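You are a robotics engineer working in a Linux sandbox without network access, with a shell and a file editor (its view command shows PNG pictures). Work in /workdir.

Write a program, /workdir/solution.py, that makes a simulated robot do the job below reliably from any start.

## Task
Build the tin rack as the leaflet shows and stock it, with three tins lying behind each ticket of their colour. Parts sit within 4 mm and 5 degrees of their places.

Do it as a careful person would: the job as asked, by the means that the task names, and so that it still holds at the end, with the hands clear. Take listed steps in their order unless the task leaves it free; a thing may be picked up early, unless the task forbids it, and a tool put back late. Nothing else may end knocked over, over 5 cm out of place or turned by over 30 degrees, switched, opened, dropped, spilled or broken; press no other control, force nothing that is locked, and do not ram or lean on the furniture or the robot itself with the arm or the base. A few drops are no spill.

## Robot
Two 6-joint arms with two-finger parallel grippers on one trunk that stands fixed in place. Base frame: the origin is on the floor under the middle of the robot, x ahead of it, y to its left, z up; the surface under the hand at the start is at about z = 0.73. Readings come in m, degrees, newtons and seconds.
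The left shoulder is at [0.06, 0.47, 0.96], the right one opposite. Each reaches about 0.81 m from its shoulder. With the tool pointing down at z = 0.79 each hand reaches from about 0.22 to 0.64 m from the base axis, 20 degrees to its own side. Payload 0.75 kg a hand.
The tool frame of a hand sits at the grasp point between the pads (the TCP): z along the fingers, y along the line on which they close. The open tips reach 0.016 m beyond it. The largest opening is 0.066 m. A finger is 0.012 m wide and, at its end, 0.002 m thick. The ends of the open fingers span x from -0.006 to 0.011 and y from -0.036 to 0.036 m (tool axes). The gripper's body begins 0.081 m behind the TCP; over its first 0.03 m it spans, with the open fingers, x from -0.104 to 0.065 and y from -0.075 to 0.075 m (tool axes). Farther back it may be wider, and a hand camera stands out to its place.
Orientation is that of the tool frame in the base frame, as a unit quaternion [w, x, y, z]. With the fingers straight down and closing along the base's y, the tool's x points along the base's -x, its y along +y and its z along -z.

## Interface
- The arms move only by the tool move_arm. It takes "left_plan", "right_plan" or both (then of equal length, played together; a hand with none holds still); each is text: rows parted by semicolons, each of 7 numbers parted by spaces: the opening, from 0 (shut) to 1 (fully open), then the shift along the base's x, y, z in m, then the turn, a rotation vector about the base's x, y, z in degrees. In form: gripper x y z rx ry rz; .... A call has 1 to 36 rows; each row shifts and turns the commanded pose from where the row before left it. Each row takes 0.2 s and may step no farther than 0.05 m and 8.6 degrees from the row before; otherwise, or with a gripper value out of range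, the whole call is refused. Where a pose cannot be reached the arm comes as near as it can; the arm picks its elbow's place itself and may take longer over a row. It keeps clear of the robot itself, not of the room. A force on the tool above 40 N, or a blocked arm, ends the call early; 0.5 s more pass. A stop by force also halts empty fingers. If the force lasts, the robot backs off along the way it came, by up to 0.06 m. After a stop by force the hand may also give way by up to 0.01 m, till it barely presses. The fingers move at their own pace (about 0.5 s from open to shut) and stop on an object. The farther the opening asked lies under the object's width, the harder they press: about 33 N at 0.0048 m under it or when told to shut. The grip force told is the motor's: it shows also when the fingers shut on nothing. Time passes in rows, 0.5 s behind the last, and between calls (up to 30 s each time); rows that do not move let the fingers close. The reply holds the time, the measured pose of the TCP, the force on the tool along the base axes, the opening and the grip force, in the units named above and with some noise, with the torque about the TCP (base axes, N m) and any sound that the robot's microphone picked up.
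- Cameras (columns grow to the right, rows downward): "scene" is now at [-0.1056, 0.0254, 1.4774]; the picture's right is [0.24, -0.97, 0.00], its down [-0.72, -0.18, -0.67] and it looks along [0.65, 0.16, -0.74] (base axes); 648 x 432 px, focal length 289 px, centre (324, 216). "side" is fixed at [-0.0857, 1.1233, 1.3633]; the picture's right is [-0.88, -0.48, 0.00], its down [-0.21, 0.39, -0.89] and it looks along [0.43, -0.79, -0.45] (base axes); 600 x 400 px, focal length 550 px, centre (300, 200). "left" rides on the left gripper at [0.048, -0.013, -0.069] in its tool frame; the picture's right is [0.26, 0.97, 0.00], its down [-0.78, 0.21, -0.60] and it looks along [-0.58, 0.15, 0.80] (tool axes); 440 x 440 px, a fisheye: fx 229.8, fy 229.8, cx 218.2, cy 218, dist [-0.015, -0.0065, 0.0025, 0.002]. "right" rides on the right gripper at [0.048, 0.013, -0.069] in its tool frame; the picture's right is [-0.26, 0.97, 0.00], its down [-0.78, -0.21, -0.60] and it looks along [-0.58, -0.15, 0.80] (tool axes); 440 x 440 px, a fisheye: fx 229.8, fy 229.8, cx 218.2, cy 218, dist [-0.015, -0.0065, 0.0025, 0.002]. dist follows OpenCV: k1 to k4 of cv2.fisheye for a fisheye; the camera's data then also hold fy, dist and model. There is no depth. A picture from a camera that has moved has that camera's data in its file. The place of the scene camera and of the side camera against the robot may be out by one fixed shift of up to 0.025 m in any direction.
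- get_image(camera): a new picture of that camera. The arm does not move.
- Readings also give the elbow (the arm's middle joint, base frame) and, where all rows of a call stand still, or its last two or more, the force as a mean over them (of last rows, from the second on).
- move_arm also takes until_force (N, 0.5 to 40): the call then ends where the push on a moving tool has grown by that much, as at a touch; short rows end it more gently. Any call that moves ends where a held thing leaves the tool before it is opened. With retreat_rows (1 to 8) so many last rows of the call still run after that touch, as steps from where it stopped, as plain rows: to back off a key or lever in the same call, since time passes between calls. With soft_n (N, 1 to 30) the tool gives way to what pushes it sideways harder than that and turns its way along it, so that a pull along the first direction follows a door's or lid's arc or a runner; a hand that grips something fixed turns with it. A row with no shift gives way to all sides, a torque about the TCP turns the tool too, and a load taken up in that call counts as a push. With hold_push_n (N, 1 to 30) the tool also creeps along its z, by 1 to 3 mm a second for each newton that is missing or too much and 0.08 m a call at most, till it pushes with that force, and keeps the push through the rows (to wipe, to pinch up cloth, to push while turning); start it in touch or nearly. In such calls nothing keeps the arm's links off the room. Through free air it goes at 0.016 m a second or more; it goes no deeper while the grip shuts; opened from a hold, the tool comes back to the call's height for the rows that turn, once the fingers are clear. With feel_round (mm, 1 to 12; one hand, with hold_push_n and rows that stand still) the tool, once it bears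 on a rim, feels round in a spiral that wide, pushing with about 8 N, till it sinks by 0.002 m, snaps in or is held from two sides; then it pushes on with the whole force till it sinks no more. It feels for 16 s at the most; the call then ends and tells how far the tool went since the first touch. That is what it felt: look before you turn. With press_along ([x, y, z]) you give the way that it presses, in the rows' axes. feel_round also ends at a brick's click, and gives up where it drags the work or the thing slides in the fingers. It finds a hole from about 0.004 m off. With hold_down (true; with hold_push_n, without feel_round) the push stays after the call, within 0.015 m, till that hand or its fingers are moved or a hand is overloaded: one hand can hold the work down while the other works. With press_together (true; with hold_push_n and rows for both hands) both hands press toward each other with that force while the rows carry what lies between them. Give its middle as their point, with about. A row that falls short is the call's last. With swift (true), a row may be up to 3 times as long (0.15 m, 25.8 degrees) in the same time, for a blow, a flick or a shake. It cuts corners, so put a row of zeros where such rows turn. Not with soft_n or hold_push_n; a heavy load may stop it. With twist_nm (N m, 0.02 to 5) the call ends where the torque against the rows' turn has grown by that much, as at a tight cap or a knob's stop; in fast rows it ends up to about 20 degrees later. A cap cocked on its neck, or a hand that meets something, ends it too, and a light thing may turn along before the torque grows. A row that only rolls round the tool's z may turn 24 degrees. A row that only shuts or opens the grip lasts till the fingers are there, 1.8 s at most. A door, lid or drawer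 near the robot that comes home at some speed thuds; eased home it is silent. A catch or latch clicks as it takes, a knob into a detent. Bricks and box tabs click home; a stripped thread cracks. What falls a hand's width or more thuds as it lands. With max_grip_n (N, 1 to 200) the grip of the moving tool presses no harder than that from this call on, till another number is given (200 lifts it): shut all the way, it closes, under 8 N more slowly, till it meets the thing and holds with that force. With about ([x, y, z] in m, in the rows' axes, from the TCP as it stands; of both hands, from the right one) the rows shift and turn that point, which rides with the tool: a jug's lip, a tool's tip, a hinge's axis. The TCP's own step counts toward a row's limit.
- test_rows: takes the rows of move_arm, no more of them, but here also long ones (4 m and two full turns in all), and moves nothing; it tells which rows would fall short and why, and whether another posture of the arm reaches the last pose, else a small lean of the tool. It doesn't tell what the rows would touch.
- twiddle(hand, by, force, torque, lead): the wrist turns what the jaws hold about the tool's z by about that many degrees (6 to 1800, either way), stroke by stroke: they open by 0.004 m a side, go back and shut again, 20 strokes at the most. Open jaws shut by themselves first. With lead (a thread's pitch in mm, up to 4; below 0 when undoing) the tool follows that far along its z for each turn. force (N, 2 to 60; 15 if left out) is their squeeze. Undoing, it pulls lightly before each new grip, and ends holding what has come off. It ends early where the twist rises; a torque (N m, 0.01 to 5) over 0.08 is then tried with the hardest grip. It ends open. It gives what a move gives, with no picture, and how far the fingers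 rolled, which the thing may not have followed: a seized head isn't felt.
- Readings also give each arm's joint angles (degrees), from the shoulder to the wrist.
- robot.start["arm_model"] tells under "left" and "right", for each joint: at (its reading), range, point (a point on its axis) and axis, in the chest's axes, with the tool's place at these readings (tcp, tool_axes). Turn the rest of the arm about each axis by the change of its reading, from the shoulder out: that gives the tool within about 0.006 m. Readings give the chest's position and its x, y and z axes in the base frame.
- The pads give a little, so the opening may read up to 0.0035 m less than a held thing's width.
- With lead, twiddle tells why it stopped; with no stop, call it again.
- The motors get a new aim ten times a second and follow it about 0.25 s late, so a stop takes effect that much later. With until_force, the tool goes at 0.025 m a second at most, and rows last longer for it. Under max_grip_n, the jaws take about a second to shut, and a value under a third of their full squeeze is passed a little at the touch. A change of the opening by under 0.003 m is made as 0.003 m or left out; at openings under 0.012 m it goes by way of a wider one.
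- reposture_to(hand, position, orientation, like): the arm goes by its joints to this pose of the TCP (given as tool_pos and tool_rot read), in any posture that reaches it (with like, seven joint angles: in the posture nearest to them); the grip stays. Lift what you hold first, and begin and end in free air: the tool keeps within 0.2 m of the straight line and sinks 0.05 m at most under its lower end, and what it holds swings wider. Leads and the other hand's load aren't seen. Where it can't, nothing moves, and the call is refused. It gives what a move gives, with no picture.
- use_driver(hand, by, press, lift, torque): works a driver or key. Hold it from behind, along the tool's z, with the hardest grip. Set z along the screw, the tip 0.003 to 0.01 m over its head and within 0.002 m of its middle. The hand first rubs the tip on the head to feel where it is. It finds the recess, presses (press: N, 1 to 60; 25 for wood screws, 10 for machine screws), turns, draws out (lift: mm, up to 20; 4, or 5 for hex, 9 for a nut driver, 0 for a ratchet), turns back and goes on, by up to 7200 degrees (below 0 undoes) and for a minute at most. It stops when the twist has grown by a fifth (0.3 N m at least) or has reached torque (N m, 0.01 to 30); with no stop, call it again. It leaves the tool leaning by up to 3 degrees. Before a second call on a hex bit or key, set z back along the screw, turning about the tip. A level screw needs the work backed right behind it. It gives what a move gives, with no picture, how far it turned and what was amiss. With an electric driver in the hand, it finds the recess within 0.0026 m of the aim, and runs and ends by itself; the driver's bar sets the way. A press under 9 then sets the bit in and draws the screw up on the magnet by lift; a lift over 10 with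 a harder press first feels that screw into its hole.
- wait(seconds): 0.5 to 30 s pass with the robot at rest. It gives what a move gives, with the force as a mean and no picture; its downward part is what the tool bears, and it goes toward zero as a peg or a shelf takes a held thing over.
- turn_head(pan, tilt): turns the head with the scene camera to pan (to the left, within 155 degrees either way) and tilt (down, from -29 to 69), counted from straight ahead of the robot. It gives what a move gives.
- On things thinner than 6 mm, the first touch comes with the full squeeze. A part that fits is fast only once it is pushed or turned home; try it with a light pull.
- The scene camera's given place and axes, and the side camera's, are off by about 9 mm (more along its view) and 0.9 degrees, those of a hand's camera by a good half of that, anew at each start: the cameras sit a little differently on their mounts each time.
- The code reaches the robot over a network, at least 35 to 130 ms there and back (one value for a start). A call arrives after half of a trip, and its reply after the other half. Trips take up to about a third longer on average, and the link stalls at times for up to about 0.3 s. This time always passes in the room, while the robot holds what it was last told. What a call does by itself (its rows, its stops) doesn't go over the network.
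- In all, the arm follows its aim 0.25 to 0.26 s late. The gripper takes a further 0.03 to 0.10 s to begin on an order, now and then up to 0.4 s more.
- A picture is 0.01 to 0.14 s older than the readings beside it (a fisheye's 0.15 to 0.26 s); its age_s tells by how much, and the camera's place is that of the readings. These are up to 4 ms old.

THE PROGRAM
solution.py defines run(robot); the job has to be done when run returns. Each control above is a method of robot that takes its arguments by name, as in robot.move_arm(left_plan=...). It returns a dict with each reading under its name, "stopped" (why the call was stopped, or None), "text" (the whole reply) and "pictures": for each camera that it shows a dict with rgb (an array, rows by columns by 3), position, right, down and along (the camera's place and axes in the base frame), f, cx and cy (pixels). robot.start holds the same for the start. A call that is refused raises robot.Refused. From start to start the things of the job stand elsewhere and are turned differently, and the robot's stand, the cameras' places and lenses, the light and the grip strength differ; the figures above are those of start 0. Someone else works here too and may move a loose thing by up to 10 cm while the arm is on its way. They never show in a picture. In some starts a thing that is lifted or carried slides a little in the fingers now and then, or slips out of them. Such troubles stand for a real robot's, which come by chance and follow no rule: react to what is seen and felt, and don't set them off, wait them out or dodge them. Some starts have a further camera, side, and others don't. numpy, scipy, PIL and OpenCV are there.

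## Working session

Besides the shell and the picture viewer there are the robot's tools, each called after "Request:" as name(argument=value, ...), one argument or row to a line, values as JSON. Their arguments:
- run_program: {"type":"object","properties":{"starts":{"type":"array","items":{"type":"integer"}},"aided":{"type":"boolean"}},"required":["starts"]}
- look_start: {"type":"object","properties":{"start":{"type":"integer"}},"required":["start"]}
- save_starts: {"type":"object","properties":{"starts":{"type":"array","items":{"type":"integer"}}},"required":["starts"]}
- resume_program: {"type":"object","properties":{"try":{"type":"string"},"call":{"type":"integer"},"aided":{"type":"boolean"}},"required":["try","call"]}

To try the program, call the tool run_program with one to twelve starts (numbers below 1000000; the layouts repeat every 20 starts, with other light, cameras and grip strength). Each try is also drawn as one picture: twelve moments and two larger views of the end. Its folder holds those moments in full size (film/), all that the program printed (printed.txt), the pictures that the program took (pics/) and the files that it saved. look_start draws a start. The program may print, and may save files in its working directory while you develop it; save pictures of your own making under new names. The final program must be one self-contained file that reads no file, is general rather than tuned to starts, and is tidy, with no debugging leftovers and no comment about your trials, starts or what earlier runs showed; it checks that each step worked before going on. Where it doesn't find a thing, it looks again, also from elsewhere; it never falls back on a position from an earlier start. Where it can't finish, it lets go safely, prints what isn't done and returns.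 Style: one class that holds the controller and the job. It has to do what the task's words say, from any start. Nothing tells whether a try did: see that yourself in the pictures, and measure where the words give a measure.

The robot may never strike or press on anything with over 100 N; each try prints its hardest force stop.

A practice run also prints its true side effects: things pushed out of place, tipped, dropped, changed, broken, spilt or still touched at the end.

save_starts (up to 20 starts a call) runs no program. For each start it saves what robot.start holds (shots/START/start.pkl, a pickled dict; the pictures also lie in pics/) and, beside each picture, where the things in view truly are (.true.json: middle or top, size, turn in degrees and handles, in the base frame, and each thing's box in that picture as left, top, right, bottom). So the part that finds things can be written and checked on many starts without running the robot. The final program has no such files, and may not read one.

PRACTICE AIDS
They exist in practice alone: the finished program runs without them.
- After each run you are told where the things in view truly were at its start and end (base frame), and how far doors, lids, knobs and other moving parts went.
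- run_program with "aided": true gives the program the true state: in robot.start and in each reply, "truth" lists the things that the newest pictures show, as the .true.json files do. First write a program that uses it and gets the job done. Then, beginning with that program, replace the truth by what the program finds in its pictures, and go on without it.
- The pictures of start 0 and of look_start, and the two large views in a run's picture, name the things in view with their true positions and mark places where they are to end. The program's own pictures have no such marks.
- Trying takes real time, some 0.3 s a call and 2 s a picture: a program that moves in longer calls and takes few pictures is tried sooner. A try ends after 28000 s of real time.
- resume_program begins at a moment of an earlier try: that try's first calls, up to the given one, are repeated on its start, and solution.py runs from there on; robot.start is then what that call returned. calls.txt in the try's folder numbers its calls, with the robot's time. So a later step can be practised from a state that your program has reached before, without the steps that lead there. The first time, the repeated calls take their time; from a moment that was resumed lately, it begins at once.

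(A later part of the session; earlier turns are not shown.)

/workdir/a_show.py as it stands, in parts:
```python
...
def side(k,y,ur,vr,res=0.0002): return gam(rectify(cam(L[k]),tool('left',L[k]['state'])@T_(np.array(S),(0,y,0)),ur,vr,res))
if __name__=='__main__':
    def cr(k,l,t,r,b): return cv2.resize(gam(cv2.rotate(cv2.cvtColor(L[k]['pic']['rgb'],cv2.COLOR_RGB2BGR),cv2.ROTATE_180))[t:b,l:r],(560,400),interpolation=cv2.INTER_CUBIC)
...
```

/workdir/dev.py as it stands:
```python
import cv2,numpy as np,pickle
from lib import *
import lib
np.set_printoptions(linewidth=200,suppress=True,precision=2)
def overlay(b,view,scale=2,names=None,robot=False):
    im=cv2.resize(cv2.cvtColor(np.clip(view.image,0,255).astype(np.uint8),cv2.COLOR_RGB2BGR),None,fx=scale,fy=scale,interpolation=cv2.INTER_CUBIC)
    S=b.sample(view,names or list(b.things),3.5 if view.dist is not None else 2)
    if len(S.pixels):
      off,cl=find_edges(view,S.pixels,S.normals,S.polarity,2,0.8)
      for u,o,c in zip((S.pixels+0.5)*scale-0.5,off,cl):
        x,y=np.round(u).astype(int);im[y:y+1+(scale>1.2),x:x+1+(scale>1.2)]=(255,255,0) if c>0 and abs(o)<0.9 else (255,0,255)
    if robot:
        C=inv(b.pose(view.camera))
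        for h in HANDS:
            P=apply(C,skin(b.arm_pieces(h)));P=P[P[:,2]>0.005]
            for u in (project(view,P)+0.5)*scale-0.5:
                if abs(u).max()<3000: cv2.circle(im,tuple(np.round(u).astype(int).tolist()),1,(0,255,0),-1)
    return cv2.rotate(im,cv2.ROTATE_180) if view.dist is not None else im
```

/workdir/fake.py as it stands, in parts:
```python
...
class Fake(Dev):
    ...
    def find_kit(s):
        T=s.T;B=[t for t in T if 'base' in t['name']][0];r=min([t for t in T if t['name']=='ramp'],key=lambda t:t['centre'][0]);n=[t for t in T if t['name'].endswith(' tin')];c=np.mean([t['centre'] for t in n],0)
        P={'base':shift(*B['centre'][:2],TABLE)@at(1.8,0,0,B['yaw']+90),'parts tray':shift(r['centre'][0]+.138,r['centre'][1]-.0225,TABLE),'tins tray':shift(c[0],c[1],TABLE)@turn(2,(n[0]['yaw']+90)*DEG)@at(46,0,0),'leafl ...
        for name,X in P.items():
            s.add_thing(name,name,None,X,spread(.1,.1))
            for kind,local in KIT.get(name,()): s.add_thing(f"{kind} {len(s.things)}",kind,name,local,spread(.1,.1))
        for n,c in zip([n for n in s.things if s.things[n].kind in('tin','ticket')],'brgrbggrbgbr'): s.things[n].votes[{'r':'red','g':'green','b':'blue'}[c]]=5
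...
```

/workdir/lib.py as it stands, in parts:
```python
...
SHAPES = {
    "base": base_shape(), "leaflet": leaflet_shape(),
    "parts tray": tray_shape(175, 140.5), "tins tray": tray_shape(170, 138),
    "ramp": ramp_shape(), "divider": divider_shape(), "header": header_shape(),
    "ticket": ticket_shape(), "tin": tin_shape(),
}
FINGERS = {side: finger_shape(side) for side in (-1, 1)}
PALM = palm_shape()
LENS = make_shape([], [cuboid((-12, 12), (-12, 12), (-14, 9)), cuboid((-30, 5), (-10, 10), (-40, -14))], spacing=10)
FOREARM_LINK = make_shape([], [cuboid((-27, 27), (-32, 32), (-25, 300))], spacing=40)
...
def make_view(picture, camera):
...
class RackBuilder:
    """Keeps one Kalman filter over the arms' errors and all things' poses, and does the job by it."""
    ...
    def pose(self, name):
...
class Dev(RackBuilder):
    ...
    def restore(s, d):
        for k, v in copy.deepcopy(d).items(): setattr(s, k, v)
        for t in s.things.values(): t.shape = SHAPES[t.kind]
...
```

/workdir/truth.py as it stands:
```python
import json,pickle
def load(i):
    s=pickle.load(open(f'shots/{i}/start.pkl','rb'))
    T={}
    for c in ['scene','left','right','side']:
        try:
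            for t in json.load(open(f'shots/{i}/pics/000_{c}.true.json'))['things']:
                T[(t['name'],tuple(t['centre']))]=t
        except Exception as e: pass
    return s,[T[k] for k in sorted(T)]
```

Request:
run_program(
  starts=[1,7,2,6],
)

```text
start 1: the program ran to its end; ended at 50 s after 23 calls; force stops 0; side effects: none; picture: runs/006_start1/film.png
truly, at the start (base frame, m): tin rack base middle [0.437, 0.041, 0.738], turned -86.0 degrees; ramp middle [0.31, 0.367, 0.763], turned 180.0 degrees; tomato ticket middle [0.388, 0.227, 0.752], turned 0.0 degrees; small tomato puree tin middle [0.386, -0.292, 0.761], turned -92.0 degrees; small tomato puree tin middle [0.306, -0.199, 0.761], turned -92.0 degrees; small tomato puree tin middle [0.467, -0.385, 0.761], turned -92.0 degrees; ramp middle [0.388, 0.367, 0.763], turned 180.0 degrees; peas ticket middle [0.466, 0.227, 0.752], turned 0.0 degrees; small garden pea tin middle [0.299, -0.379, 0.761], turned -92.0 degrees; small garden pea tin middle [0.474, -0.205, 0.761], turned -92.0 degrees; small garden pea tin middle [0.39, -0.202, 0.761], turned -92.0 degrees; ramp middle [0.466, 0.367, 0.763], turned 180.0 degrees; milk ticket middle [0.31, 0.227, 0.752], turned 0.0 degrees; small milk tin middle [0.47, -0.295, 0.761], turned -92.0 degrees; small milk tin middle [0.383, -0.382, 0.761], turned -92.0 degrees; small milk tin middle [0.302, -0.289, 0.761], turned -92.0 degrees
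truly, at the end (base frame, m): tin rack base middle [0.437, 0.041, 0.738], turned -86.0 degrees; ramp middle [0.31, 0.367, 0.763], turned 180.0 degrees; tomato ticket middle [0.388, 0.227, 0.752], turned 0.0 degrees; small tomato puree tin middle [0.386, -0.292, 0.761], turned -92.0 degrees; small tomato puree tin middle [0.306, -0.199, 0.761], turned -92.0 degrees; small tomato puree tin middle [0.467, -0.385, 0.761], turned -92.0 degrees; ramp middle [0.388, 0.367, 0.763], turned 180.0 degrees; peas ticket middle [0.466, 0.227, 0.752], turned 0.0 degrees; small garden pea tin middle [0.299, -0.379, 0.761], turned -92.0 degrees; small garden pea tin middle [0.474, -0.205, 0.761], turned -92.0 degrees; small garden pea tin middle [0.39, -0.202, 0.761], turned -92.0 degrees; ramp middle [0.466, 0.367, 0.763], turned 180.0 degrees; milk ticket middle [0.31, 0.227, 0.752], turned 0.0 degrees; small milk tin middle [0.47, -0.295, 0.761], turned -92.0 degrees; small milk tin middle [0.383, -0.382, 0.761], turned -92.0 degrees; small milk tin middle [0.302, -0.289, 0.761], turned -92.0 degrees
left [ 0.2 -0.  -0.  -0.4 -2.1  0.7] [ 1.7  2.9  0.8 -0.2 -0.1 -0.1]
right [-1.  -0.2 -0.2  2.3 -0.7  3.1] [ 1.5 -1.4  1.9  0.1 -0.   0. ]
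brgrbggrbgbr [445.4  41.2] [317.6 367.1] [ 391.2 -291. ] [681.1  64.3]
cpu 8 pics 11

start 7: the program ran to its end; ended at 47 s after 23 calls; force stops 0; side effects: none; picture: runs/006_start7/film.png
truly, at the start (base frame, m): tin rack base middle [0.56, -0.002, 0.738], turned -91.0 degrees; ramp middle [0.41, 0.317, 0.763], turned 180.0 degrees; tomato ticket middle [0.488, 0.177, 0.752], turned 0.0 degrees; small tomato puree tin middle [0.49, -0.312, 0.761], turned -91.0 degrees; small tomato puree tin middle [0.407, -0.22, 0.761], turned -91.0 degrees; small tomato puree tin middle [0.572, -0.403, 0.761], turned -91.0 degrees; ramp middle [0.488, 0.317, 0.763], turned 180.0 degrees; peas ticket middle [0.566, 0.177, 0.752], turned 0.0 degrees; small garden pea tin middle [0.404, -0.4, 0.761], turned -91.0 degrees; small garden pea tin middle [0.575, -0.223, 0.761], turned -91.0 degrees; small garden pea tin middle [0.491, -0.222, 0.761], turned -91.0 degrees; ramp middle [0.566, 0.317, 0.763], turned 180.0 degrees; milk ticket middle [0.41, 0.177, 0.752], turned 0.0 degrees; small milk tin middle [0.574, -0.313, 0.761], turned -91.0 degrees; small milk tin middle [0.488, -0.402, 0.761], turned -91.0 degrees; small milk tin middle [0.406, -0.31, 0.761], turned -91.0 degrees
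truly, at the end (base frame, m): tin rack base middle [0.56, -0.002, 0.738], turned -91.0 degrees; ramp middle [0.41, 0.317, 0.763], turned 180.0 degrees; tomato ticket middle [0.488, 0.177, 0.752], turned 0.0 degrees; small tomato puree tin middle [0.49, -0.312, 0.761], turned -91.0 degrees; small tomato puree tin middle [0.407, -0.22, 0.761], turned -91.0 degrees; small tomato puree tin middle [0.572, -0.403, 0.761], turned -91.0 degrees; ramp middle [0.488, 0.317, 0.763], turned 180.0 degrees; peas ticket middle [0.566, 0.177, 0.752], turned 0.0 degrees; small garden pea tin middle [0.404, -0.4, 0.761], turned -91.0 degrees; small garden pea tin middle [0.575, -0.223, 0.761], turned -91.0 degrees; small garden pea tin middle [0.491, -0.222, 0.761], turned -91.0 degrees; ramp middle [0.566, 0.317, 0.763], turned 180.0 degrees; milk ticket middle [0.41, 0.177, 0.752], turned 0.0 degrees; small milk tin middle [0.574, -0.313, 0.761], turned -91.0 degrees; small milk tin middle [0.488, -0.402, 0.761], turned -91.0 degrees; small milk tin middle [0.406, -0.31, 0.761], turned -91.0 degrees
left [-2.6  0.5 -0.9  5.2 -2.5  1.6] [-1.7  5.8 -6.4 -0.3 -0.2 -0.1]
right [-0.  -0.2  0.1 -1.9  0.8  3.8] [ 3.1 -3.6 -0.  -0.1  0.3  0.3]
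brgrbggrbgbr [567.2  -9.7] [420.5 312.4] [ 488.9 -317.3] [771.9  -7.6]
cpu 7 pics 11

start 2: the program ran to its end; ended at 46 s after 23 calls; force stops 0; side effects: none; picture: runs/006_start2/film.png
truly, at the start (base frame, m): tin rack base middle [0.544, 0.149, 0.738], turned -90.0 degrees; ramp middle [0.36, 0.467, 0.763], turned 180.0 degrees; tomato ticket middle [0.438, 0.327, 0.752], turned 0.0 degrees; small tomato puree tin middle [0.438, -0.16, 0.761], turned -92.0 degrees; small tomato puree tin middle [0.358, -0.067, 0.761], turned -92.0 degrees; small tomato puree tin middle [0.519, -0.254, 0.761], turned -92.0 degrees; ramp middle [0.438, 0.467, 0.763], turned 180.0 degrees; peas ticket middle [0.516, 0.327, 0.752], turned 0.0 degrees; small garden pea tin middle [0.351, -0.247, 0.761], turned -92.0 degrees; small garden pea tin middle [0.526, -0.074, 0.761], turned -92.0 degrees; small garden pea tin middle [0.442, -0.07, 0.761], turned -92.0 degrees; ramp middle [0.516, 0.467, 0.763], turned 180.0 degrees; milk ticket middle [0.36, 0.327, 0.752], turned 0.0 degrees; small milk tin middle [0.522, -0.164, 0.761], turned -92.0 degrees; small milk tin middle [0.435, -0.25, 0.761], turned -92.0 degrees; small milk tin middle [0.354, -0.157, 0.761], turned -92.0 degrees
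truly, at the end (base frame, m): tin rack base middle [0.544, 0.149, 0.738], turned -90.0 degrees; ramp middle [0.36, 0.467, 0.763], turned 180.0 degrees; tomato ticket middle [0.438, 0.327, 0.752], turned 0.0 degrees; small tomato puree tin middle [0.438, -0.16, 0.761], turned -92.0 degrees; small tomato puree tin middle [0.358, -0.067, 0.761], turned -92.0 degrees; small tomato puree tin middle [0.519, -0.254, 0.761], turned -92.0 degrees; ramp middle [0.438, 0.467, 0.763], turned 180.0 degrees; peas ticket middle [0.516, 0.327, 0.752], turned 0.0 degrees; small garden pea tin middle [0.351, -0.247, 0.761], turned -92.0 degrees; small garden pea tin middle [0.526, -0.074, 0.761], turned -92.0 degrees; small garden pea tin middle [0.442, -0.07, 0.761], turned -92.0 degrees; ramp middle [0.516, 0.467, 0.763], turned 180.0 degrees; milk ticket middle [0.36, 0.327, 0.752], turned 0.0 degrees; small milk tin middle [0.522, -0.164, 0.761], turned -92.0 degrees; small milk tin middle [0.435, -0.25, 0.761], turned -92.0 degrees; small milk tin middle [0.354, -0.157, 0.761], turned -92.0 degrees
left [-1.1  0.1 -0.2  2.3 -1.1  1.6] [-6.8  3.6  3.5  0.1 -0.1  0. ]
right [-1.1  0.1 -0.3  2.3  0.3 -0.4] [-1.8  2.5  2.3 -0.2  0.1  0.1]
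brgrbggrbgbr [550.3 148.3] [366.2 467.3] [ 441.3 -160.2] [719.9 127.3]
cpu 8 pics 11

start 6: the program ran to its end; ended at 49 s after 23 calls; force stops 0; side effects: none; picture: runs/006_start6/film.png
truly, at the start (base frame, m): tin rack base middle [0.466, -0.054, 0.738], turned -92.0 degrees; ramp middle [0.31, 0.267, 0.763], turned 180.0 degrees; tomato ticket middle [0.388, 0.127, 0.752], turned 0.0 degrees; small tomato puree tin middle [0.39, -0.367, 0.761], turned -91.0 degrees; small tomato puree tin middle [0.308, -0.275, 0.761], turned -91.0 degrees; small tomato puree tin middle [0.472, -0.459, 0.761], turned -91.0 degrees; ramp middle [0.388, 0.267, 0.763], turned 180.0 degrees; peas ticket middle [0.466, 0.127, 0.752], turned 0.0 degrees; small garden pea tin middle [0.304, -0.455, 0.761], turned -91.0 degrees; small garden pea tin middle [0.476, -0.279, 0.761], turned -91.0 degrees; small garden pea tin middle [0.392, -0.277, 0.761], turned -91.0 degrees; ramp middle [0.466, 0.267, 0.763], turned 180.0 degrees; milk ticket middle [0.31, 0.127, 0.752], turned 0.0 degrees; small milk tin middle [0.474, -0.369, 0.761], turned -91.0 degrees; small milk tin middle [0.388, -0.457, 0.761], turned -91.0 degrees; small milk tin middle [0.306, -0.365, 0.761], turned -91.0 degrees
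truly, at the end (base frame, m): tin rack base middle [0.466, -0.054, 0.738], turned -92.0 degrees; ramp middle [0.31, 0.267, 0.763], turned 180.0 degrees; tomato ticket middle [0.388, 0.127, 0.752], turned 0.0 degrees; small tomato puree tin middle [0.39, -0.367, 0.761], turned -91.0 degrees; small tomato puree tin middle [0.308, -0.275, 0.761], turned -91.0 degrees; small tomato puree tin middle [0.472, -0.459, 0.761], turned -91.0 degrees; ramp middle [0.388, 0.267, 0.763], turned 180.0 degrees; peas ticket middle [0.466, 0.127, 0.752], turned 0.0 degrees; small garden pea tin middle [0.304, -0.455, 0.761], turned -91.0 degrees; small garden pea tin middle [0.476, -0.279, 0.761], turned -91.0 degrees; small garden pea tin middle [0.392, -0.277, 0.761], turned -91.0 degrees; ramp middle [0.466, 0.267, 0.763], turned 180.0 degrees; milk ticket middle [0.31, 0.127, 0.752], turned 0.0 degrees; small milk tin middle [0.474, -0.369, 0.761], turned -91.0 degrees; small milk tin middle [0.388, -0.457, 0.761], turned -91.0 degrees; small milk tin middle [0.306, -0.365, 0.761], turned -91.0 degrees
left [ 0.8 -0.  -0.3 -3.2  1.  -3.6] [ 6.5  0.3 -5.6 -0.  -0.3 -0.4]
right [-0.3  0.1 -0.1 -0.7  2.3 -1. ] [ -0.9  -1.5 -11.9  -0.3   0.1   0.1]
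brgrbggrbgbr [465.  -58.9] [308.4 263.4] [ 384.7 -370.6] [655.8 -54.7]
cpu 7 pics 11
```

```bash
cd /workdir; ls runs/006_start1 runs/006_start1/* | head -60; for s in 1 7 2 6; do echo == $s; cat runs/006_start$s/dev.txt 2>/dev/null || find runs/006_start$s -name dev.txt; done
```

```text
runs/006_start1/calls.txt
runs/006_start1/dev.txt
runs/006_start1/film.png
runs/006_start1/look_11.pkl
runs/006_start1/look_13.pkl
runs/006_start1/look_15.pkl
runs/006_start1/look_17.pkl
runs/006_start1/look_19.pkl
runs/006_start1/look_21.pkl
runs/006_start1/look_23.pkl
runs/006_start1/look_3.pkl
runs/006_start1/look_5.pkl
runs/006_start1/look_7.pkl
runs/006_start1/look_9.pkl
runs/006_start1/moves.pkl
runs/006_start1/printed.txt
runs/006_start1/solution.py
runs/006_start1/state_23.pkl

runs/006_start1:
calls.txt
dev.txt
film
film.png
look_11.pkl
look_13.pkl
look_15.pkl
look_17.pkl
look_19.pkl
look_21.pkl
look_23.pkl
look_3.pkl
look_5.pkl
look_7.pkl
look_9.pkl
moves.pkl
pics
printed.txt
solution.py
state_23.pkl

runs/006_start1/film:
00_0s.png
01_4s.png
02_4s.png
03_12s.png
04_22s.png
05_29s.png
06_29s.png
07_37s.png
08_43s.png
09_50s.png
10_50s.png
11_50s.png

runs/006_start1/pics:
000_left.json
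000_left.png
000_right.json
000_right.png
== 1
[3 4] look scene 0.2s cam [ 0.1 -0.2  1.9][ 0.2  0.2 -0.2] base:176/0.88 base[-2.6  5.7  0. ][ 0. -0. -0.]
[4 12] l move [369 154 919] err [-0.3  0.6  1. ] [-0.2 -0.1 -0. ] F [-4.6  5.8 -0.5] gap 66.0 
[5 12] look left 0.4s cam [ 3.6 -0.5  1.2][-2.  -1.6  0.1] base:460/0.93 base[  3.  -23.9  -0. ][-0.   0.  -0.3]
[6 16] l move [471 137 855] err [-0.7 -0.6  0.9] [-0.1  0.1 -0.1] F [-7.8  3.6 -0.3] gap 66.0 
[7 16] look left 0.2s cam [-1.1 -3.5 -0.3][-0.1  0.2 -0. ] base:493/0.95 base[ 1.6 -2.9 -0. ][ 0. -0.  0.]
[8 22] l move [347  53 853] err [ 0.2 -0.4 -0.8] [ 0.2 -0.  -0.2] F [ 4.9 -8.9 -2. ] gap 66.0 
[9 22] look left 0.2s cam [0.2 1.7 0.1][ 0.2  0.1 -0.2] base:479/0.95 base[ 1.3  0.3 -0.1][-0. -0. -0.]
[10 25] l move [351 364 887] err [ 0.8 -1.5  1.7] [-0.3 -0.   0.2] F [ 5.8 -4.  -1. ] gap 66.0 
[11 25] look left 0.2s cam [0.8 0.1 0.8][-0.2  0.1 -0.1] base:67/0.94
[12 29] l move [422 289 905] err [-0.2 -1.4 -2.4] [-0.1  0.3  0.1] F [-6.7  4.2 -0.8] gap 66.0 
[13 29] look left 0.2s cam [-0.2  0.5 -0.1][-0.1 -0.  -0.1] base:33/1.00 base[ 0.9  0.3 -0. ][ 0.  0. -0.]
[14 33] r move [377 -45 919] err [-2.9  0.6  0.2] [ 0.  -0.3  0. ] F [-5.8 -8.1 -1.1] gap 66.0 
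[15 33] look right 0.3s cam [3.9 3.8 1.4][ 2.7  1.8 -4.4] base:466/0.97 tinstray:35/0.20 base[-0.6 -0.3 -0. ][ 0.  0. -0.]
[16 37] r move [479 -54 856] err [ 1.9 -1.1  2.2] [0.2 0.  0.1] F [-6.6 -6.5  0.5] gap 66.0 
[17 37] look right 0.2s cam [-0.1 -0.4 -0.1][-0.1 -0.1  0.1] base:484/0.95 base[ 0.6  0.4 -0. ][-0.  -0.   0.1]
[18 43] r move [349  27 852] err [-0.3 -0.8 -2.3] [-0.4 -0.1  0.3] F [ 6.  11.4 -2.5] gap 66.0 
[19 43] look right 0.2s cam [0.6 0.5 0.8][ 0.2  0.1 -0.1] base:491/0.90 base[-0.4 -0.3 -0. ][-0.  -0.  -0.1]
[20 46] r move [ 336 -315  886] err [0.4 1.  0.8] [ 0.3 -0.3 -0.4] F [ 4.   4.6 -1.6] gap 66.0 
[21 46] look right 0.3s cam [ 0.2  1.2 -1.4][-0.1 -0.  -0.1] tinstray:45/0.47 base:63/0.89 base[-1.3 -0.1  0. ][-0.   0.  -0.2]
[22 50] r move [ 403 -238  907] err [-0.2  1.2 -1.1] [ 0.3  0.4 -0.2] F [-5.8 -5.6 -0.2] gap 66.0 
[23 50] look right 0.2s cam [ 0.6 -0.9 -0.4][ 0.1  0.2 -0. ] 
[23 50] MARK end
== 7
[3 4] look scene 0.2s cam [ 0.4 -0.6 -5.9][0.2 0.3 0.1] base:190/0.93 base[-11.8   5.   -0. ][0.  0.  0.6]
[4 13] l move [493  75 922] err [-2.9 -3.1  1.8] [-0.1  0.1 -0.8] F [-9.5  9.4 -1.2] gap 66.1 
[5 13] look left 0.3s cam [ 6.3 -1.8  6.8][ 1.9 -6.  -3.8] base:473/0.95 base[13.6 14.  -0.1][-0.   0.   0.2]
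[6 16] l move [584 108 859] err [1.6 2.7 3.2] [-0.2 -0.   0.2] F [-10.9   6.    0.9] gap 66.1 
[7 16] look left 0.2s cam [-4.5  2.   0.3][0.6 0.5 0.3] base:493/0.94 base[-4.4 -1.9 -0. ][ 0.  -0.   0.1]
[8 21] l move [476  16 853] err [-0.1 -1.  -2.7] [ 0.1 -0.3  0.2] F [ 10.1 -13.7  -2.4] gap 66.1 
[9 21] look left 0.2s cam [-0.4  3.6 -2.2][ 0.4 -0.3 -0.2] base:468/0.92 base[ 4.1 -0.7 -0. ][-0.   0.  -0.1]
[10 24] l move [460 323 888] err [1.4 1.3 1. ] [-0.2  0.  -0.1] F [ 7.2 -2.9 -0.4] gap 66.1 
[11 24] look left 0.2s cam [ 2.7 -0.5  2.7][-0.3 -0.1  0.1] divider10:29/0.38 base:77/0.91 base[ 1.5 -0.6 -0. ][-0.  0. -0.]
[12 27] l move [530 244 907] err [-1.9 -2.2 -1.4] [-0.2  0.3  0.1] F [-10.6   5.2  -1.4] gap 66.1 
[13 27] look left 0.2s cam [-0.3 -0.7  0.6][ 0.2 -0.1  0. ] partstray:58/0.26 base:67/0.99 base[-0.7 -0.1 -0. ][-0.  0.  0.]
[14 32] r move [505 -83 919] err [-3.3  1.2  1.3] [ 0.1 -0.1  0.7] F [-9.6 -7.7 -1.1] gap 66.1 
[15 32] look right 0.3s cam [ 3.9  4.1 -1. ][-0.5  0.1 -3. ] base:457/0.96 base[-5.3 -6.   0. ][-0.  -0.  -0.5]
[16 35] r move [ 580 -106  854] err [ 2.8 -2.5  0.9] [ 0.   0.2 -0.3] F [-14.2  -8.3  -1.1] gap 66.1 
[17 35] look right 0.2s cam [-1.1 -3.6 -0.8][-0.6  0.8 -0. ] base:484/0.98 base[-2.4 -2.7 -0. ][ 0.  -0.  -0.3]
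[18 40] r move [469 -18 852] err [-1.8  0.1 -1.9] [-0.3  0.1  0. ] F [ 8.2 11.1 -2.3] gap 66.1 
[19 40] look right 0.3s cam [1.1 1.1 0.9][-0.2 -0.2 -0.2] base:493/0.94 base[-1.8 -2.1 -0. ][-0.  -0.  -0.2]
[20 43] r move [ 431 -339  886] err [ 0.4 -0.7  1. ] [ 0.  -0.  -0.1] F [ 5.9  2.9 -2. ] gap 66.1 
[21 43] look right 0.2s cam [-4.7 -0.7 -2.6][-0.1  0.1  0.1] base:76/0.88 base[-1.5 -1.8  0. ][-0.  -0.  -0.1]
[22 47] r move [ 500 -261  907] err [-1.6  1.7 -0.5] [ 0.2  0.3 -0.2] F [-8.  -4.7 -1.2] gap 66.1 
[23 47] look right 0.2s cam [-1.   0.5 -0.4][-0.3  0.2 -0. ] base:33/1.00
[23 47] MARK end
== 2
[3 4] look scene 0.2s cam [-0.  -0.1 -1.5][-0.4 -0.1 -0.1] base:131/0.88 divider22:25/0.44 base[ 2.8 -9.9  0. ][0.  0.  0.1]
[4 11] l move [474 243 919] err [-1.1 -0.9  0.3] [-0.4 -0.2 -0.3] F [-6.7  4.6  0.4] gap 66.1 
[5 11] look left 0.3s cam [2.9 1.7 0.8][ 1.7 -2.1 -3. ] base:453/0.89 partstray:32/0.41 divider10:41/0.41 base[ 7.   4.8 -0. ][-0.  -0.   0.1]
[6 15] l move [581 258 855] err [0.2 0.9 1.3] [ 0.1 -0.   0.1] F [-11.8   1.6   1.7] gap 66.1 
[7 15] look left 0.2s cam [-3.  -2.5  1. ][ 0.4  0.  -0.1] base:477/0.90 base[ 3.4 -5.3 -0. ][ 0.  -0.  -0.1]
[8 20] l move [456 170 854] err [-0.1  1.4  1. ] [ 0.  -0.1  0.1] F [ 6.  -5.4 -2.4] gap 66.1 
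[9 20] look left 0.3s cam [-0.4 -0.2  0.3][-0.3  0.3 -0.3] base:488/0.89 base[-1.5 -1.7  0. ][-0. -0.  0.]
[10 24] l move [399 471 888] err [ 0.2 -0.6  3.1] [-0.1  0.   0.1] F [ 6.4 -1.4 -1.8] gap 66.1 
[11 24] look left 0.3s cam [ 1.7 -2.7  0.5][-0.   0.   0.1] divider8:73/0.37 divider9:29/0.41 divider10:29/0.28 base:51/0.84 base[-1.  -3.8 -0. ][-0.   0.   0.1]
[12 28] l move [471 391 905] err [ 0.6  0.3 -2.9] [ 0.5 -0.  -0.2] F [-6.   2.  -0.3] gap 66.1 
[13 28] look left 0.2s cam [ 0.2  0.6 -0.6][-0.   0.  -0.1] partstray:58/0.31 base:41/0.93
[14 33] r move [461  44 900] err [-0.3  2.8  3.9] [ 0.  -0.4 -0.2] F [ -9.9 -13.6  -0.7] gap 66.1 
[15 33] look right 0.4s cam [ 9.1 -4.4  1.1][ 1.4  1.6 -0.6] base:452/0.90 base[-2.2 -2.9 -0. ][ 0.  -0.  -0.3]
[16 36] r move [524  27 835] err [ 2.7 -3.9  0.4] [ 0.2  0.1 -0.2] F [-1.  -0.8  3.5] gap 66.1 
[17 36] look right 0.3s cam [-0.1  1.2  0.9][0.1 0.3 0. ] base:464/0.96
[18 40] r move [451  79 830] err [-1.9  1.2 -4. ] [-0.1 -0.   0.4] F [ 6.5  9.6 -3.4] gap 66.1 
[19 40] look right 0.2s cam [ 0.2 -0.6 -0.5][-0.1 -0.1  0. ] base:458/0.91 tinstray:25/0.12 base[ 0.2  0.3 -0. ][0. 0. 0.]
[20 42] r move [ 382 -187  889] err [-0.6 -2.4  4.4] [ 0.5  0.1 -0.8] F [ 2.9  4.7 -2.3] gap 66.1 
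[21 42] look right 0.4s cam [2.4 1.5 0.4][-0.  -0.2  0. ] base:33/0.85 base[ 0.2  0.7 -0. ][-0.   0.  -0.1]
[22 46] r move [ 455 -106  905] err [ 0.3 -0.1 -2.8] [ 0.   0.3 -0. ] F [-8.2 -9.4 -0.3] gap 66.1 
[23 46] look right 0.2s cam [1.  0.2 0.1][-0.   0.2 -0.3]  base[-0.5 -0.6 -0. ][-0.   0.  -0.1]
[23 46] MARK end
== 6
[3 3] look scene 0.2s cam [-0.1 -0.4 -4.5][-0.5  0.3 -0.1] base:151/0.87 base[-8.5 -2.9 -0. ][0.  0.  0.6]
[4 12] l move [402  33 918] err [-1.8 -0.  -0.3] [ 0.  -0.3  0. ] F [-6.7  9.3 -0.5] gap 66.0 
[5 12] look left 0.3s cam [-2.3 -0.9  6.1][-2.3  3.7  5.4] base:472/0.95 base[ -6.  -11.5  -0.1][-0.  -0.  -0.3]
[6 16] l move [497  34 856] err [0.7 3.  2.6] [-0.3  0.2 -0.1] F [-12.7   8.4  -0.2] gap 66.0 
[7 16] look left 0.2s cam [ 0.6  3.4 -1.1][0.3 0.5 0.1] base:493/0.97 base[-5.8  4.4 -0. ][ 0.  -0.   0.2]
[8 21] l move [362 -50 854] err [-0.6 -1.6  0.2] [ 0.1 -0.5 -0. ] F [ 3.5 -7.  -2.6] gap 66.0 
[9 21] look left 0.2s cam [-1.   0.4 -0.5][ 0.1 -0.2 -0.1] base:472/0.92 base[ 1.3  0.1 -0.1][-0.  0.  0.]
[10 25] l move [339 257 886] err [ 3.3 -3.5  1.3] [-0.3  0.   0.5] F [ 4.5 -5.9 -1.5] gap 66.0 
[11 25] look left 0.2s cam [2.  2.7 1.2][-0.2  0.  -0.2] partstray:35/0.17 divider8:45/0.42 divider9:36/0.36 base:89/0.92 base[ 3.8  2.4 -0. ][-0.  -0.  -0.1]
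[12 28] l move [413 185 907] err [ 0.8 -0.5 -0.2] [-0.   0.1  0.3] F [-6.8  5.1 -0.4] gap 66.0 
[13 28] look left 0.3s cam [ 0.1  0.3 -0.2][-0. -0. -0.] partstray:55/0.35 base:62/0.98 base[ 1.   0.5 -0. ][ 0. -0. -0.]
[14 32] r move [ 396 -141  918] err [-1.5  3.6 -0.1] [ 0.1 -0.   0.5] F [-5.8 -5.3 -0.3] gap 66.0 
[15 32] look right 0.2s cam [ -3.6 -11.7   6.9][-1.8  0.8  1.4] base:429/0.91 base[1.7 1.4 0. ][-0.  -0.   0.2]
[16 36] r move [ 498 -154  854] err [ 0.2 -2.4  0.2] [ 0.   0.  -0.2] F [-10.2  -4.8   0.9] gap 66.0 
[17 36] look right 0.3s cam [ 1.6 -8.8 -2.3][-0.2  0.6 -0.4] base:495/0.95 base[-3.8 -2.9 -0. ][-0.  -0.  -0.4]
[18 42] r move [367 -71 856] err [ 0.4 -0.5  1.9] [-0.  -0.4  0.1] F [ 4.3  9.  -1.5] gap 66.0 
[19 42] look right 0.2s cam [-2.4 -0.  -1. ][-0.5 -0.2  0.2] base:469/0.89
[20 45] r move [ 325 -392  887] err [-1.2  0.9  1.5] [ 0.4 -0.1 -0.2] F [ 5.   2.8 -0.9] gap 66.0 
[21 45] look right 0.2s cam [2.1 1.4 1.5][ 0.1 -0.1 -0.1] tinstray:46/0.37 base:92/0.82 base[0.1 0.6 0. ][-0.   0.  -0.1]
[22 49] r move [ 399 -315  906] err [-0.1  0.7 -2. ] [ 0.   0.6 -0.2] F [-6.5 -4.  -0.9] gap 66.0 
[23 49] look right 0.2s cam [-0.2  0.8  0.3][-0.2 -0.  -0.1] base:48/0.75 base[-0.7 -0.5  0. ][ 0.   0.  -0.1]
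[23 49] MARK end
```

```bash
cd /workdir; cat tools.py; cat > show.py <<'EOF'
"""show.py RUN out.png scale call...  : overlays of looks (suffix b = state before)"""
import sys,glob
from dev import *
from truth import load
def builder(state):
    b=RackBuilder.__new__(Dev)
    Dev.restore(b,state);b.out=sys.stdout;b.robot=SimpleNamespace(n=0)
    return b
def get(run,call):
    d=pickle.load(open('runs/%s/look_%d.pkl'%(run,call),'rb'));return d,make_view(d['picture'],d['camera'])
def tile(ims,cols):
    h=max(i.shape[0] for i in ims);w=max(i.shape[1] for i in ims)
    ims=[np.pad(i,((0,h-i.shape[0]),(0,w-i.shape[1]),(0,0))) for i in ims]
    ims+=[np.zeros_like(ims[0])]*(-len(ims)%cols)
    return np.vstack([np.hstack(ims[i:i+cols]) for i in range(0,len(ims),cols)])
if __name__=='__main__':
    run,scale=sys.argv[1],float(sys.argv[2]);ims=[]
    for c in sys.argv[3:]:
        raw=c.endswith('r');rob=c.endswith('g')
        d,v=get(run,int(c.rstrip('brg')));b=builder(d['before' if c.endswith('b') else 'after'])
        if raw:
            im=cv2.resize(cv2.cvtColor(d['picture']['rgb'],cv2.COLOR_RGB2BGR),None,fx=scale,fy=scale,interpolation=cv2.INTER_CUBIC)
            if v.dist is not None: im=cv2.rotate(im,cv2.ROTATE_180)
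        else: im=overlay(b,v,scale,robot=rob)
        im=np.ascontiguousarray(im);cv2.putText(im,c+' '+d['camera'][0],(3,18),0,0.6,(255,255,255),2);ims.append(im)
    cv2.imwrite('v/s.png',tile(ims,max(1,min(len(ims),int(1800/ims[0].shape[1])))))
EOF
python show.py 006_start2 1.9 5 11 13 21
```

```text
import cv2, numpy as np, json, pickle
def crop(path, box, scale, out):
    im=cv2.imread(path)
    l,t,r,b=box
    c=cv2.resize(im[t:b,l:r],None,fx=scale,fy=scale,interpolation=cv2.INTER_CUBIC)
    cv2.imwrite(out,c)
def sheet(paths,cols,out,scale=1.0,labels=None):
    ims=[cv2.imread(p) if isinstance(p,str) else p for p in paths]
    ims=[cv2.resize(i,None,fx=scale,fy=scale,interpolation=cv2.INTER_CUBIC if scale>1 else cv2.INTER_AREA) for i in ims]
    h=max(i.shape[0] for i in ims); w=max(i.shape[1] for i in ims)
    rows=(len(ims)+cols-1)//cols
    S=np.zeros((rows*h,cols*w,3),np.uint8)
    for k,i in enumerate(ims):
        S[(k//cols)*h:(k//cols)*h+i.shape[0],(k%cols)*w:(k%cols)*w+i.shape[1]]=i
        if labels: cv2.putText(S,str(labels[k]),((k%cols)*w+4,(k//cols)*h+16),cv2.FONT_HERSHEY_SIMPLEX,0.55,(0,255,255),2)
    cv2.imwrite(out,S)
```

View /workdir/v/s.png

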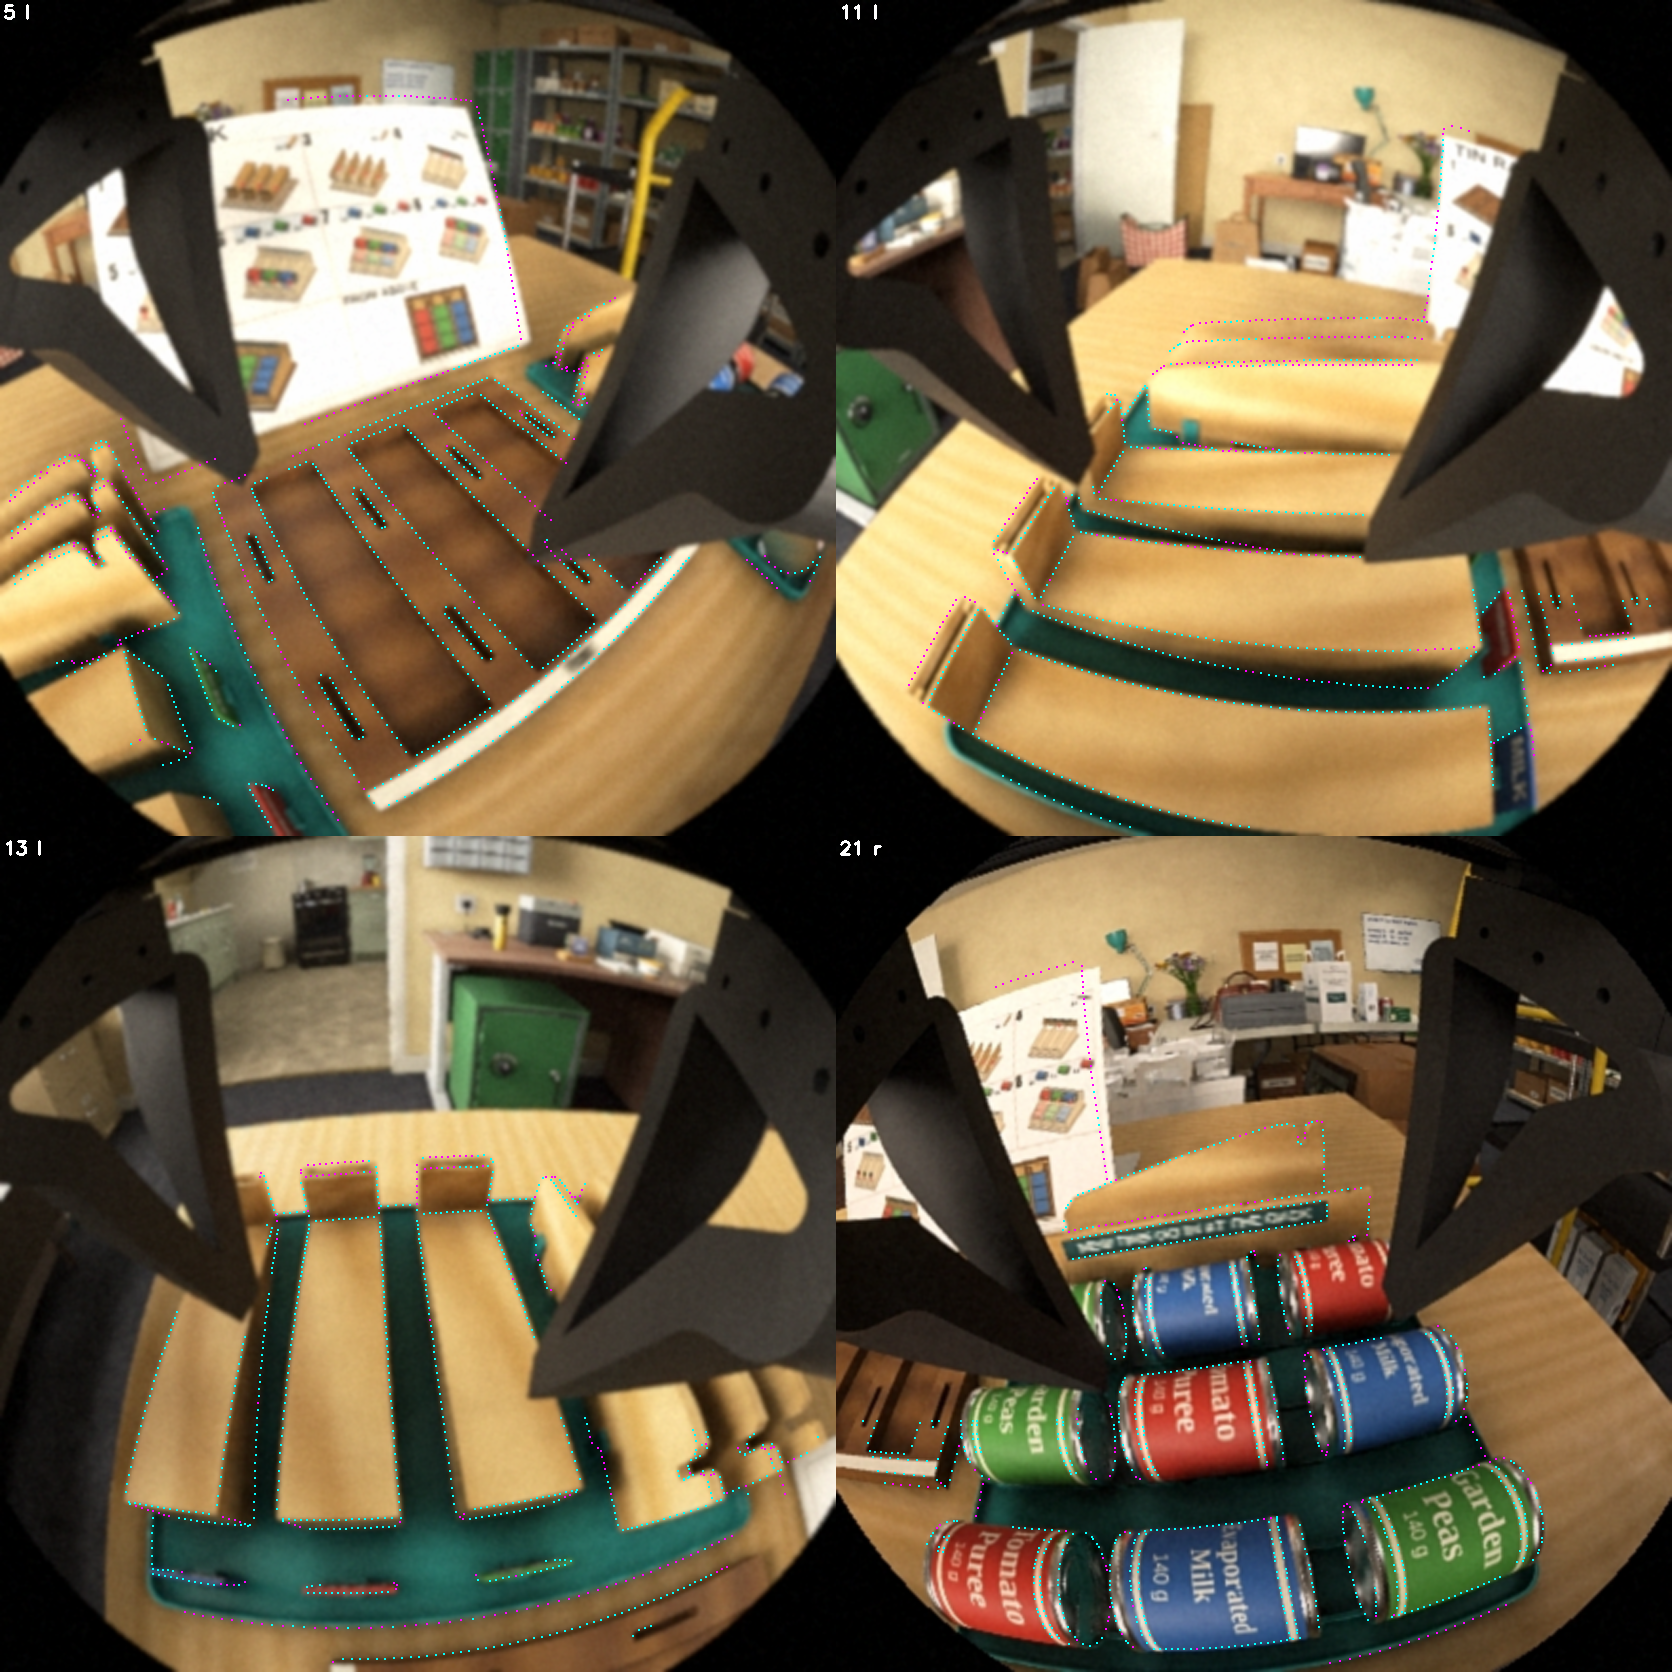

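```bash
cd /workdir
cat > t_lay.py <<'EOF'
from fake import *
for i in range(20):
    b=Fake(i);b.find_kit();f=lambda n:'%4d %4d %3d'%(*(b.pose(n)[:2,3]*1e3),np.degrees(np.arctan2(b.pose(n)[1,0],b.pose(n)[0,0])))
    print(i,f('base'),'|',f('divider 10'),'|',f('header 21'),'|',f('divider 22'))
print([len(s.skin) for s in (FINGERS[1],PALM,LENS,FOREARM_LINK)],{k:len(s.skin) for k,s in SHAPES.items()})
print(b.arms['left'].mount[:3,3],b.arms['right'].mount[:3,3])
EOF
python t_lay.py; python show.py 006_start2 2 13r 23r
```

```text
0  512   97  -2 |  649  400 -90 |  589 -216 -92 |  637 -212 -92
1  438   41   4 |  599  350 -90 |  538 -297 -92 |  587 -293 -92
2  545  149   0 |  649  450 -90 |  590 -165 -92 |  639 -162 -92
3  483   48  -2 |  599  350 -90 |  537 -261 -90 |  585 -256 -90
4  502   48  -2 |  649  350 -90 |  578 -255 -91 |  626 -251 -91
5  453   27  -6 |  599  350 -90 |  539 -296 -93 |  587 -294 -93
6  467  -54  -2 |  599  250 -90 |  542 -369 -91 |  590 -365 -91
7  561   -2  -1 |  699  300 -90 |  642 -314 -91 |  690 -310 -91
8  490   31   1 |  599  350 -90 |  540 -265 -88 |  588 -258 -88
9  526   90   0 |  649  400 -90 |  580 -224 -94 |  629 -222 -94
10  449   32  -6 |  599  350 -90 |  529 -277 -90 |  577 -271 -90
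11  513  143   0 |  649  450 -90 |  579 -177 -92 |  627 -173 -92
12  515  147   2 |  649  450 -90 |  587 -159 -87 |  635 -151 -87
13  478   14  -2 |  599  350 -90 |  539 -297 -91 |  587 -293 -91
14  484   40   4 |  599  350 -90 |  539 -266 -88 |  587 -259 -88
15  527   31  -1 |  649  350 -90 |  581 -275 -92 |  629 -272 -92
16  538  101   0 |  649  400 -90 |  596 -215 -90 |  644 -209 -90
17  489   32   0 |  599  350 -90 |  537 -290 -91 |  585 -286 -91
18  436   39  -1 |  599  350 -90 |  545 -279 -90 |  593 -274 -90
19  448   40  -2 |  599  350 -90 |  531 -270 -92 |  579 -267 -92
[270, 296, 64, 82] {'base': 53, 'leaflet': 65, 'parts tray': 39, 'tins tray': 39, 'ramp': 309, 'divider': 174, 'header': 166, 'ticket': 32, 'tin': 130}
[ 0.05 -0.01 -0.07] [ 0.05  0.01 -0.07]
```

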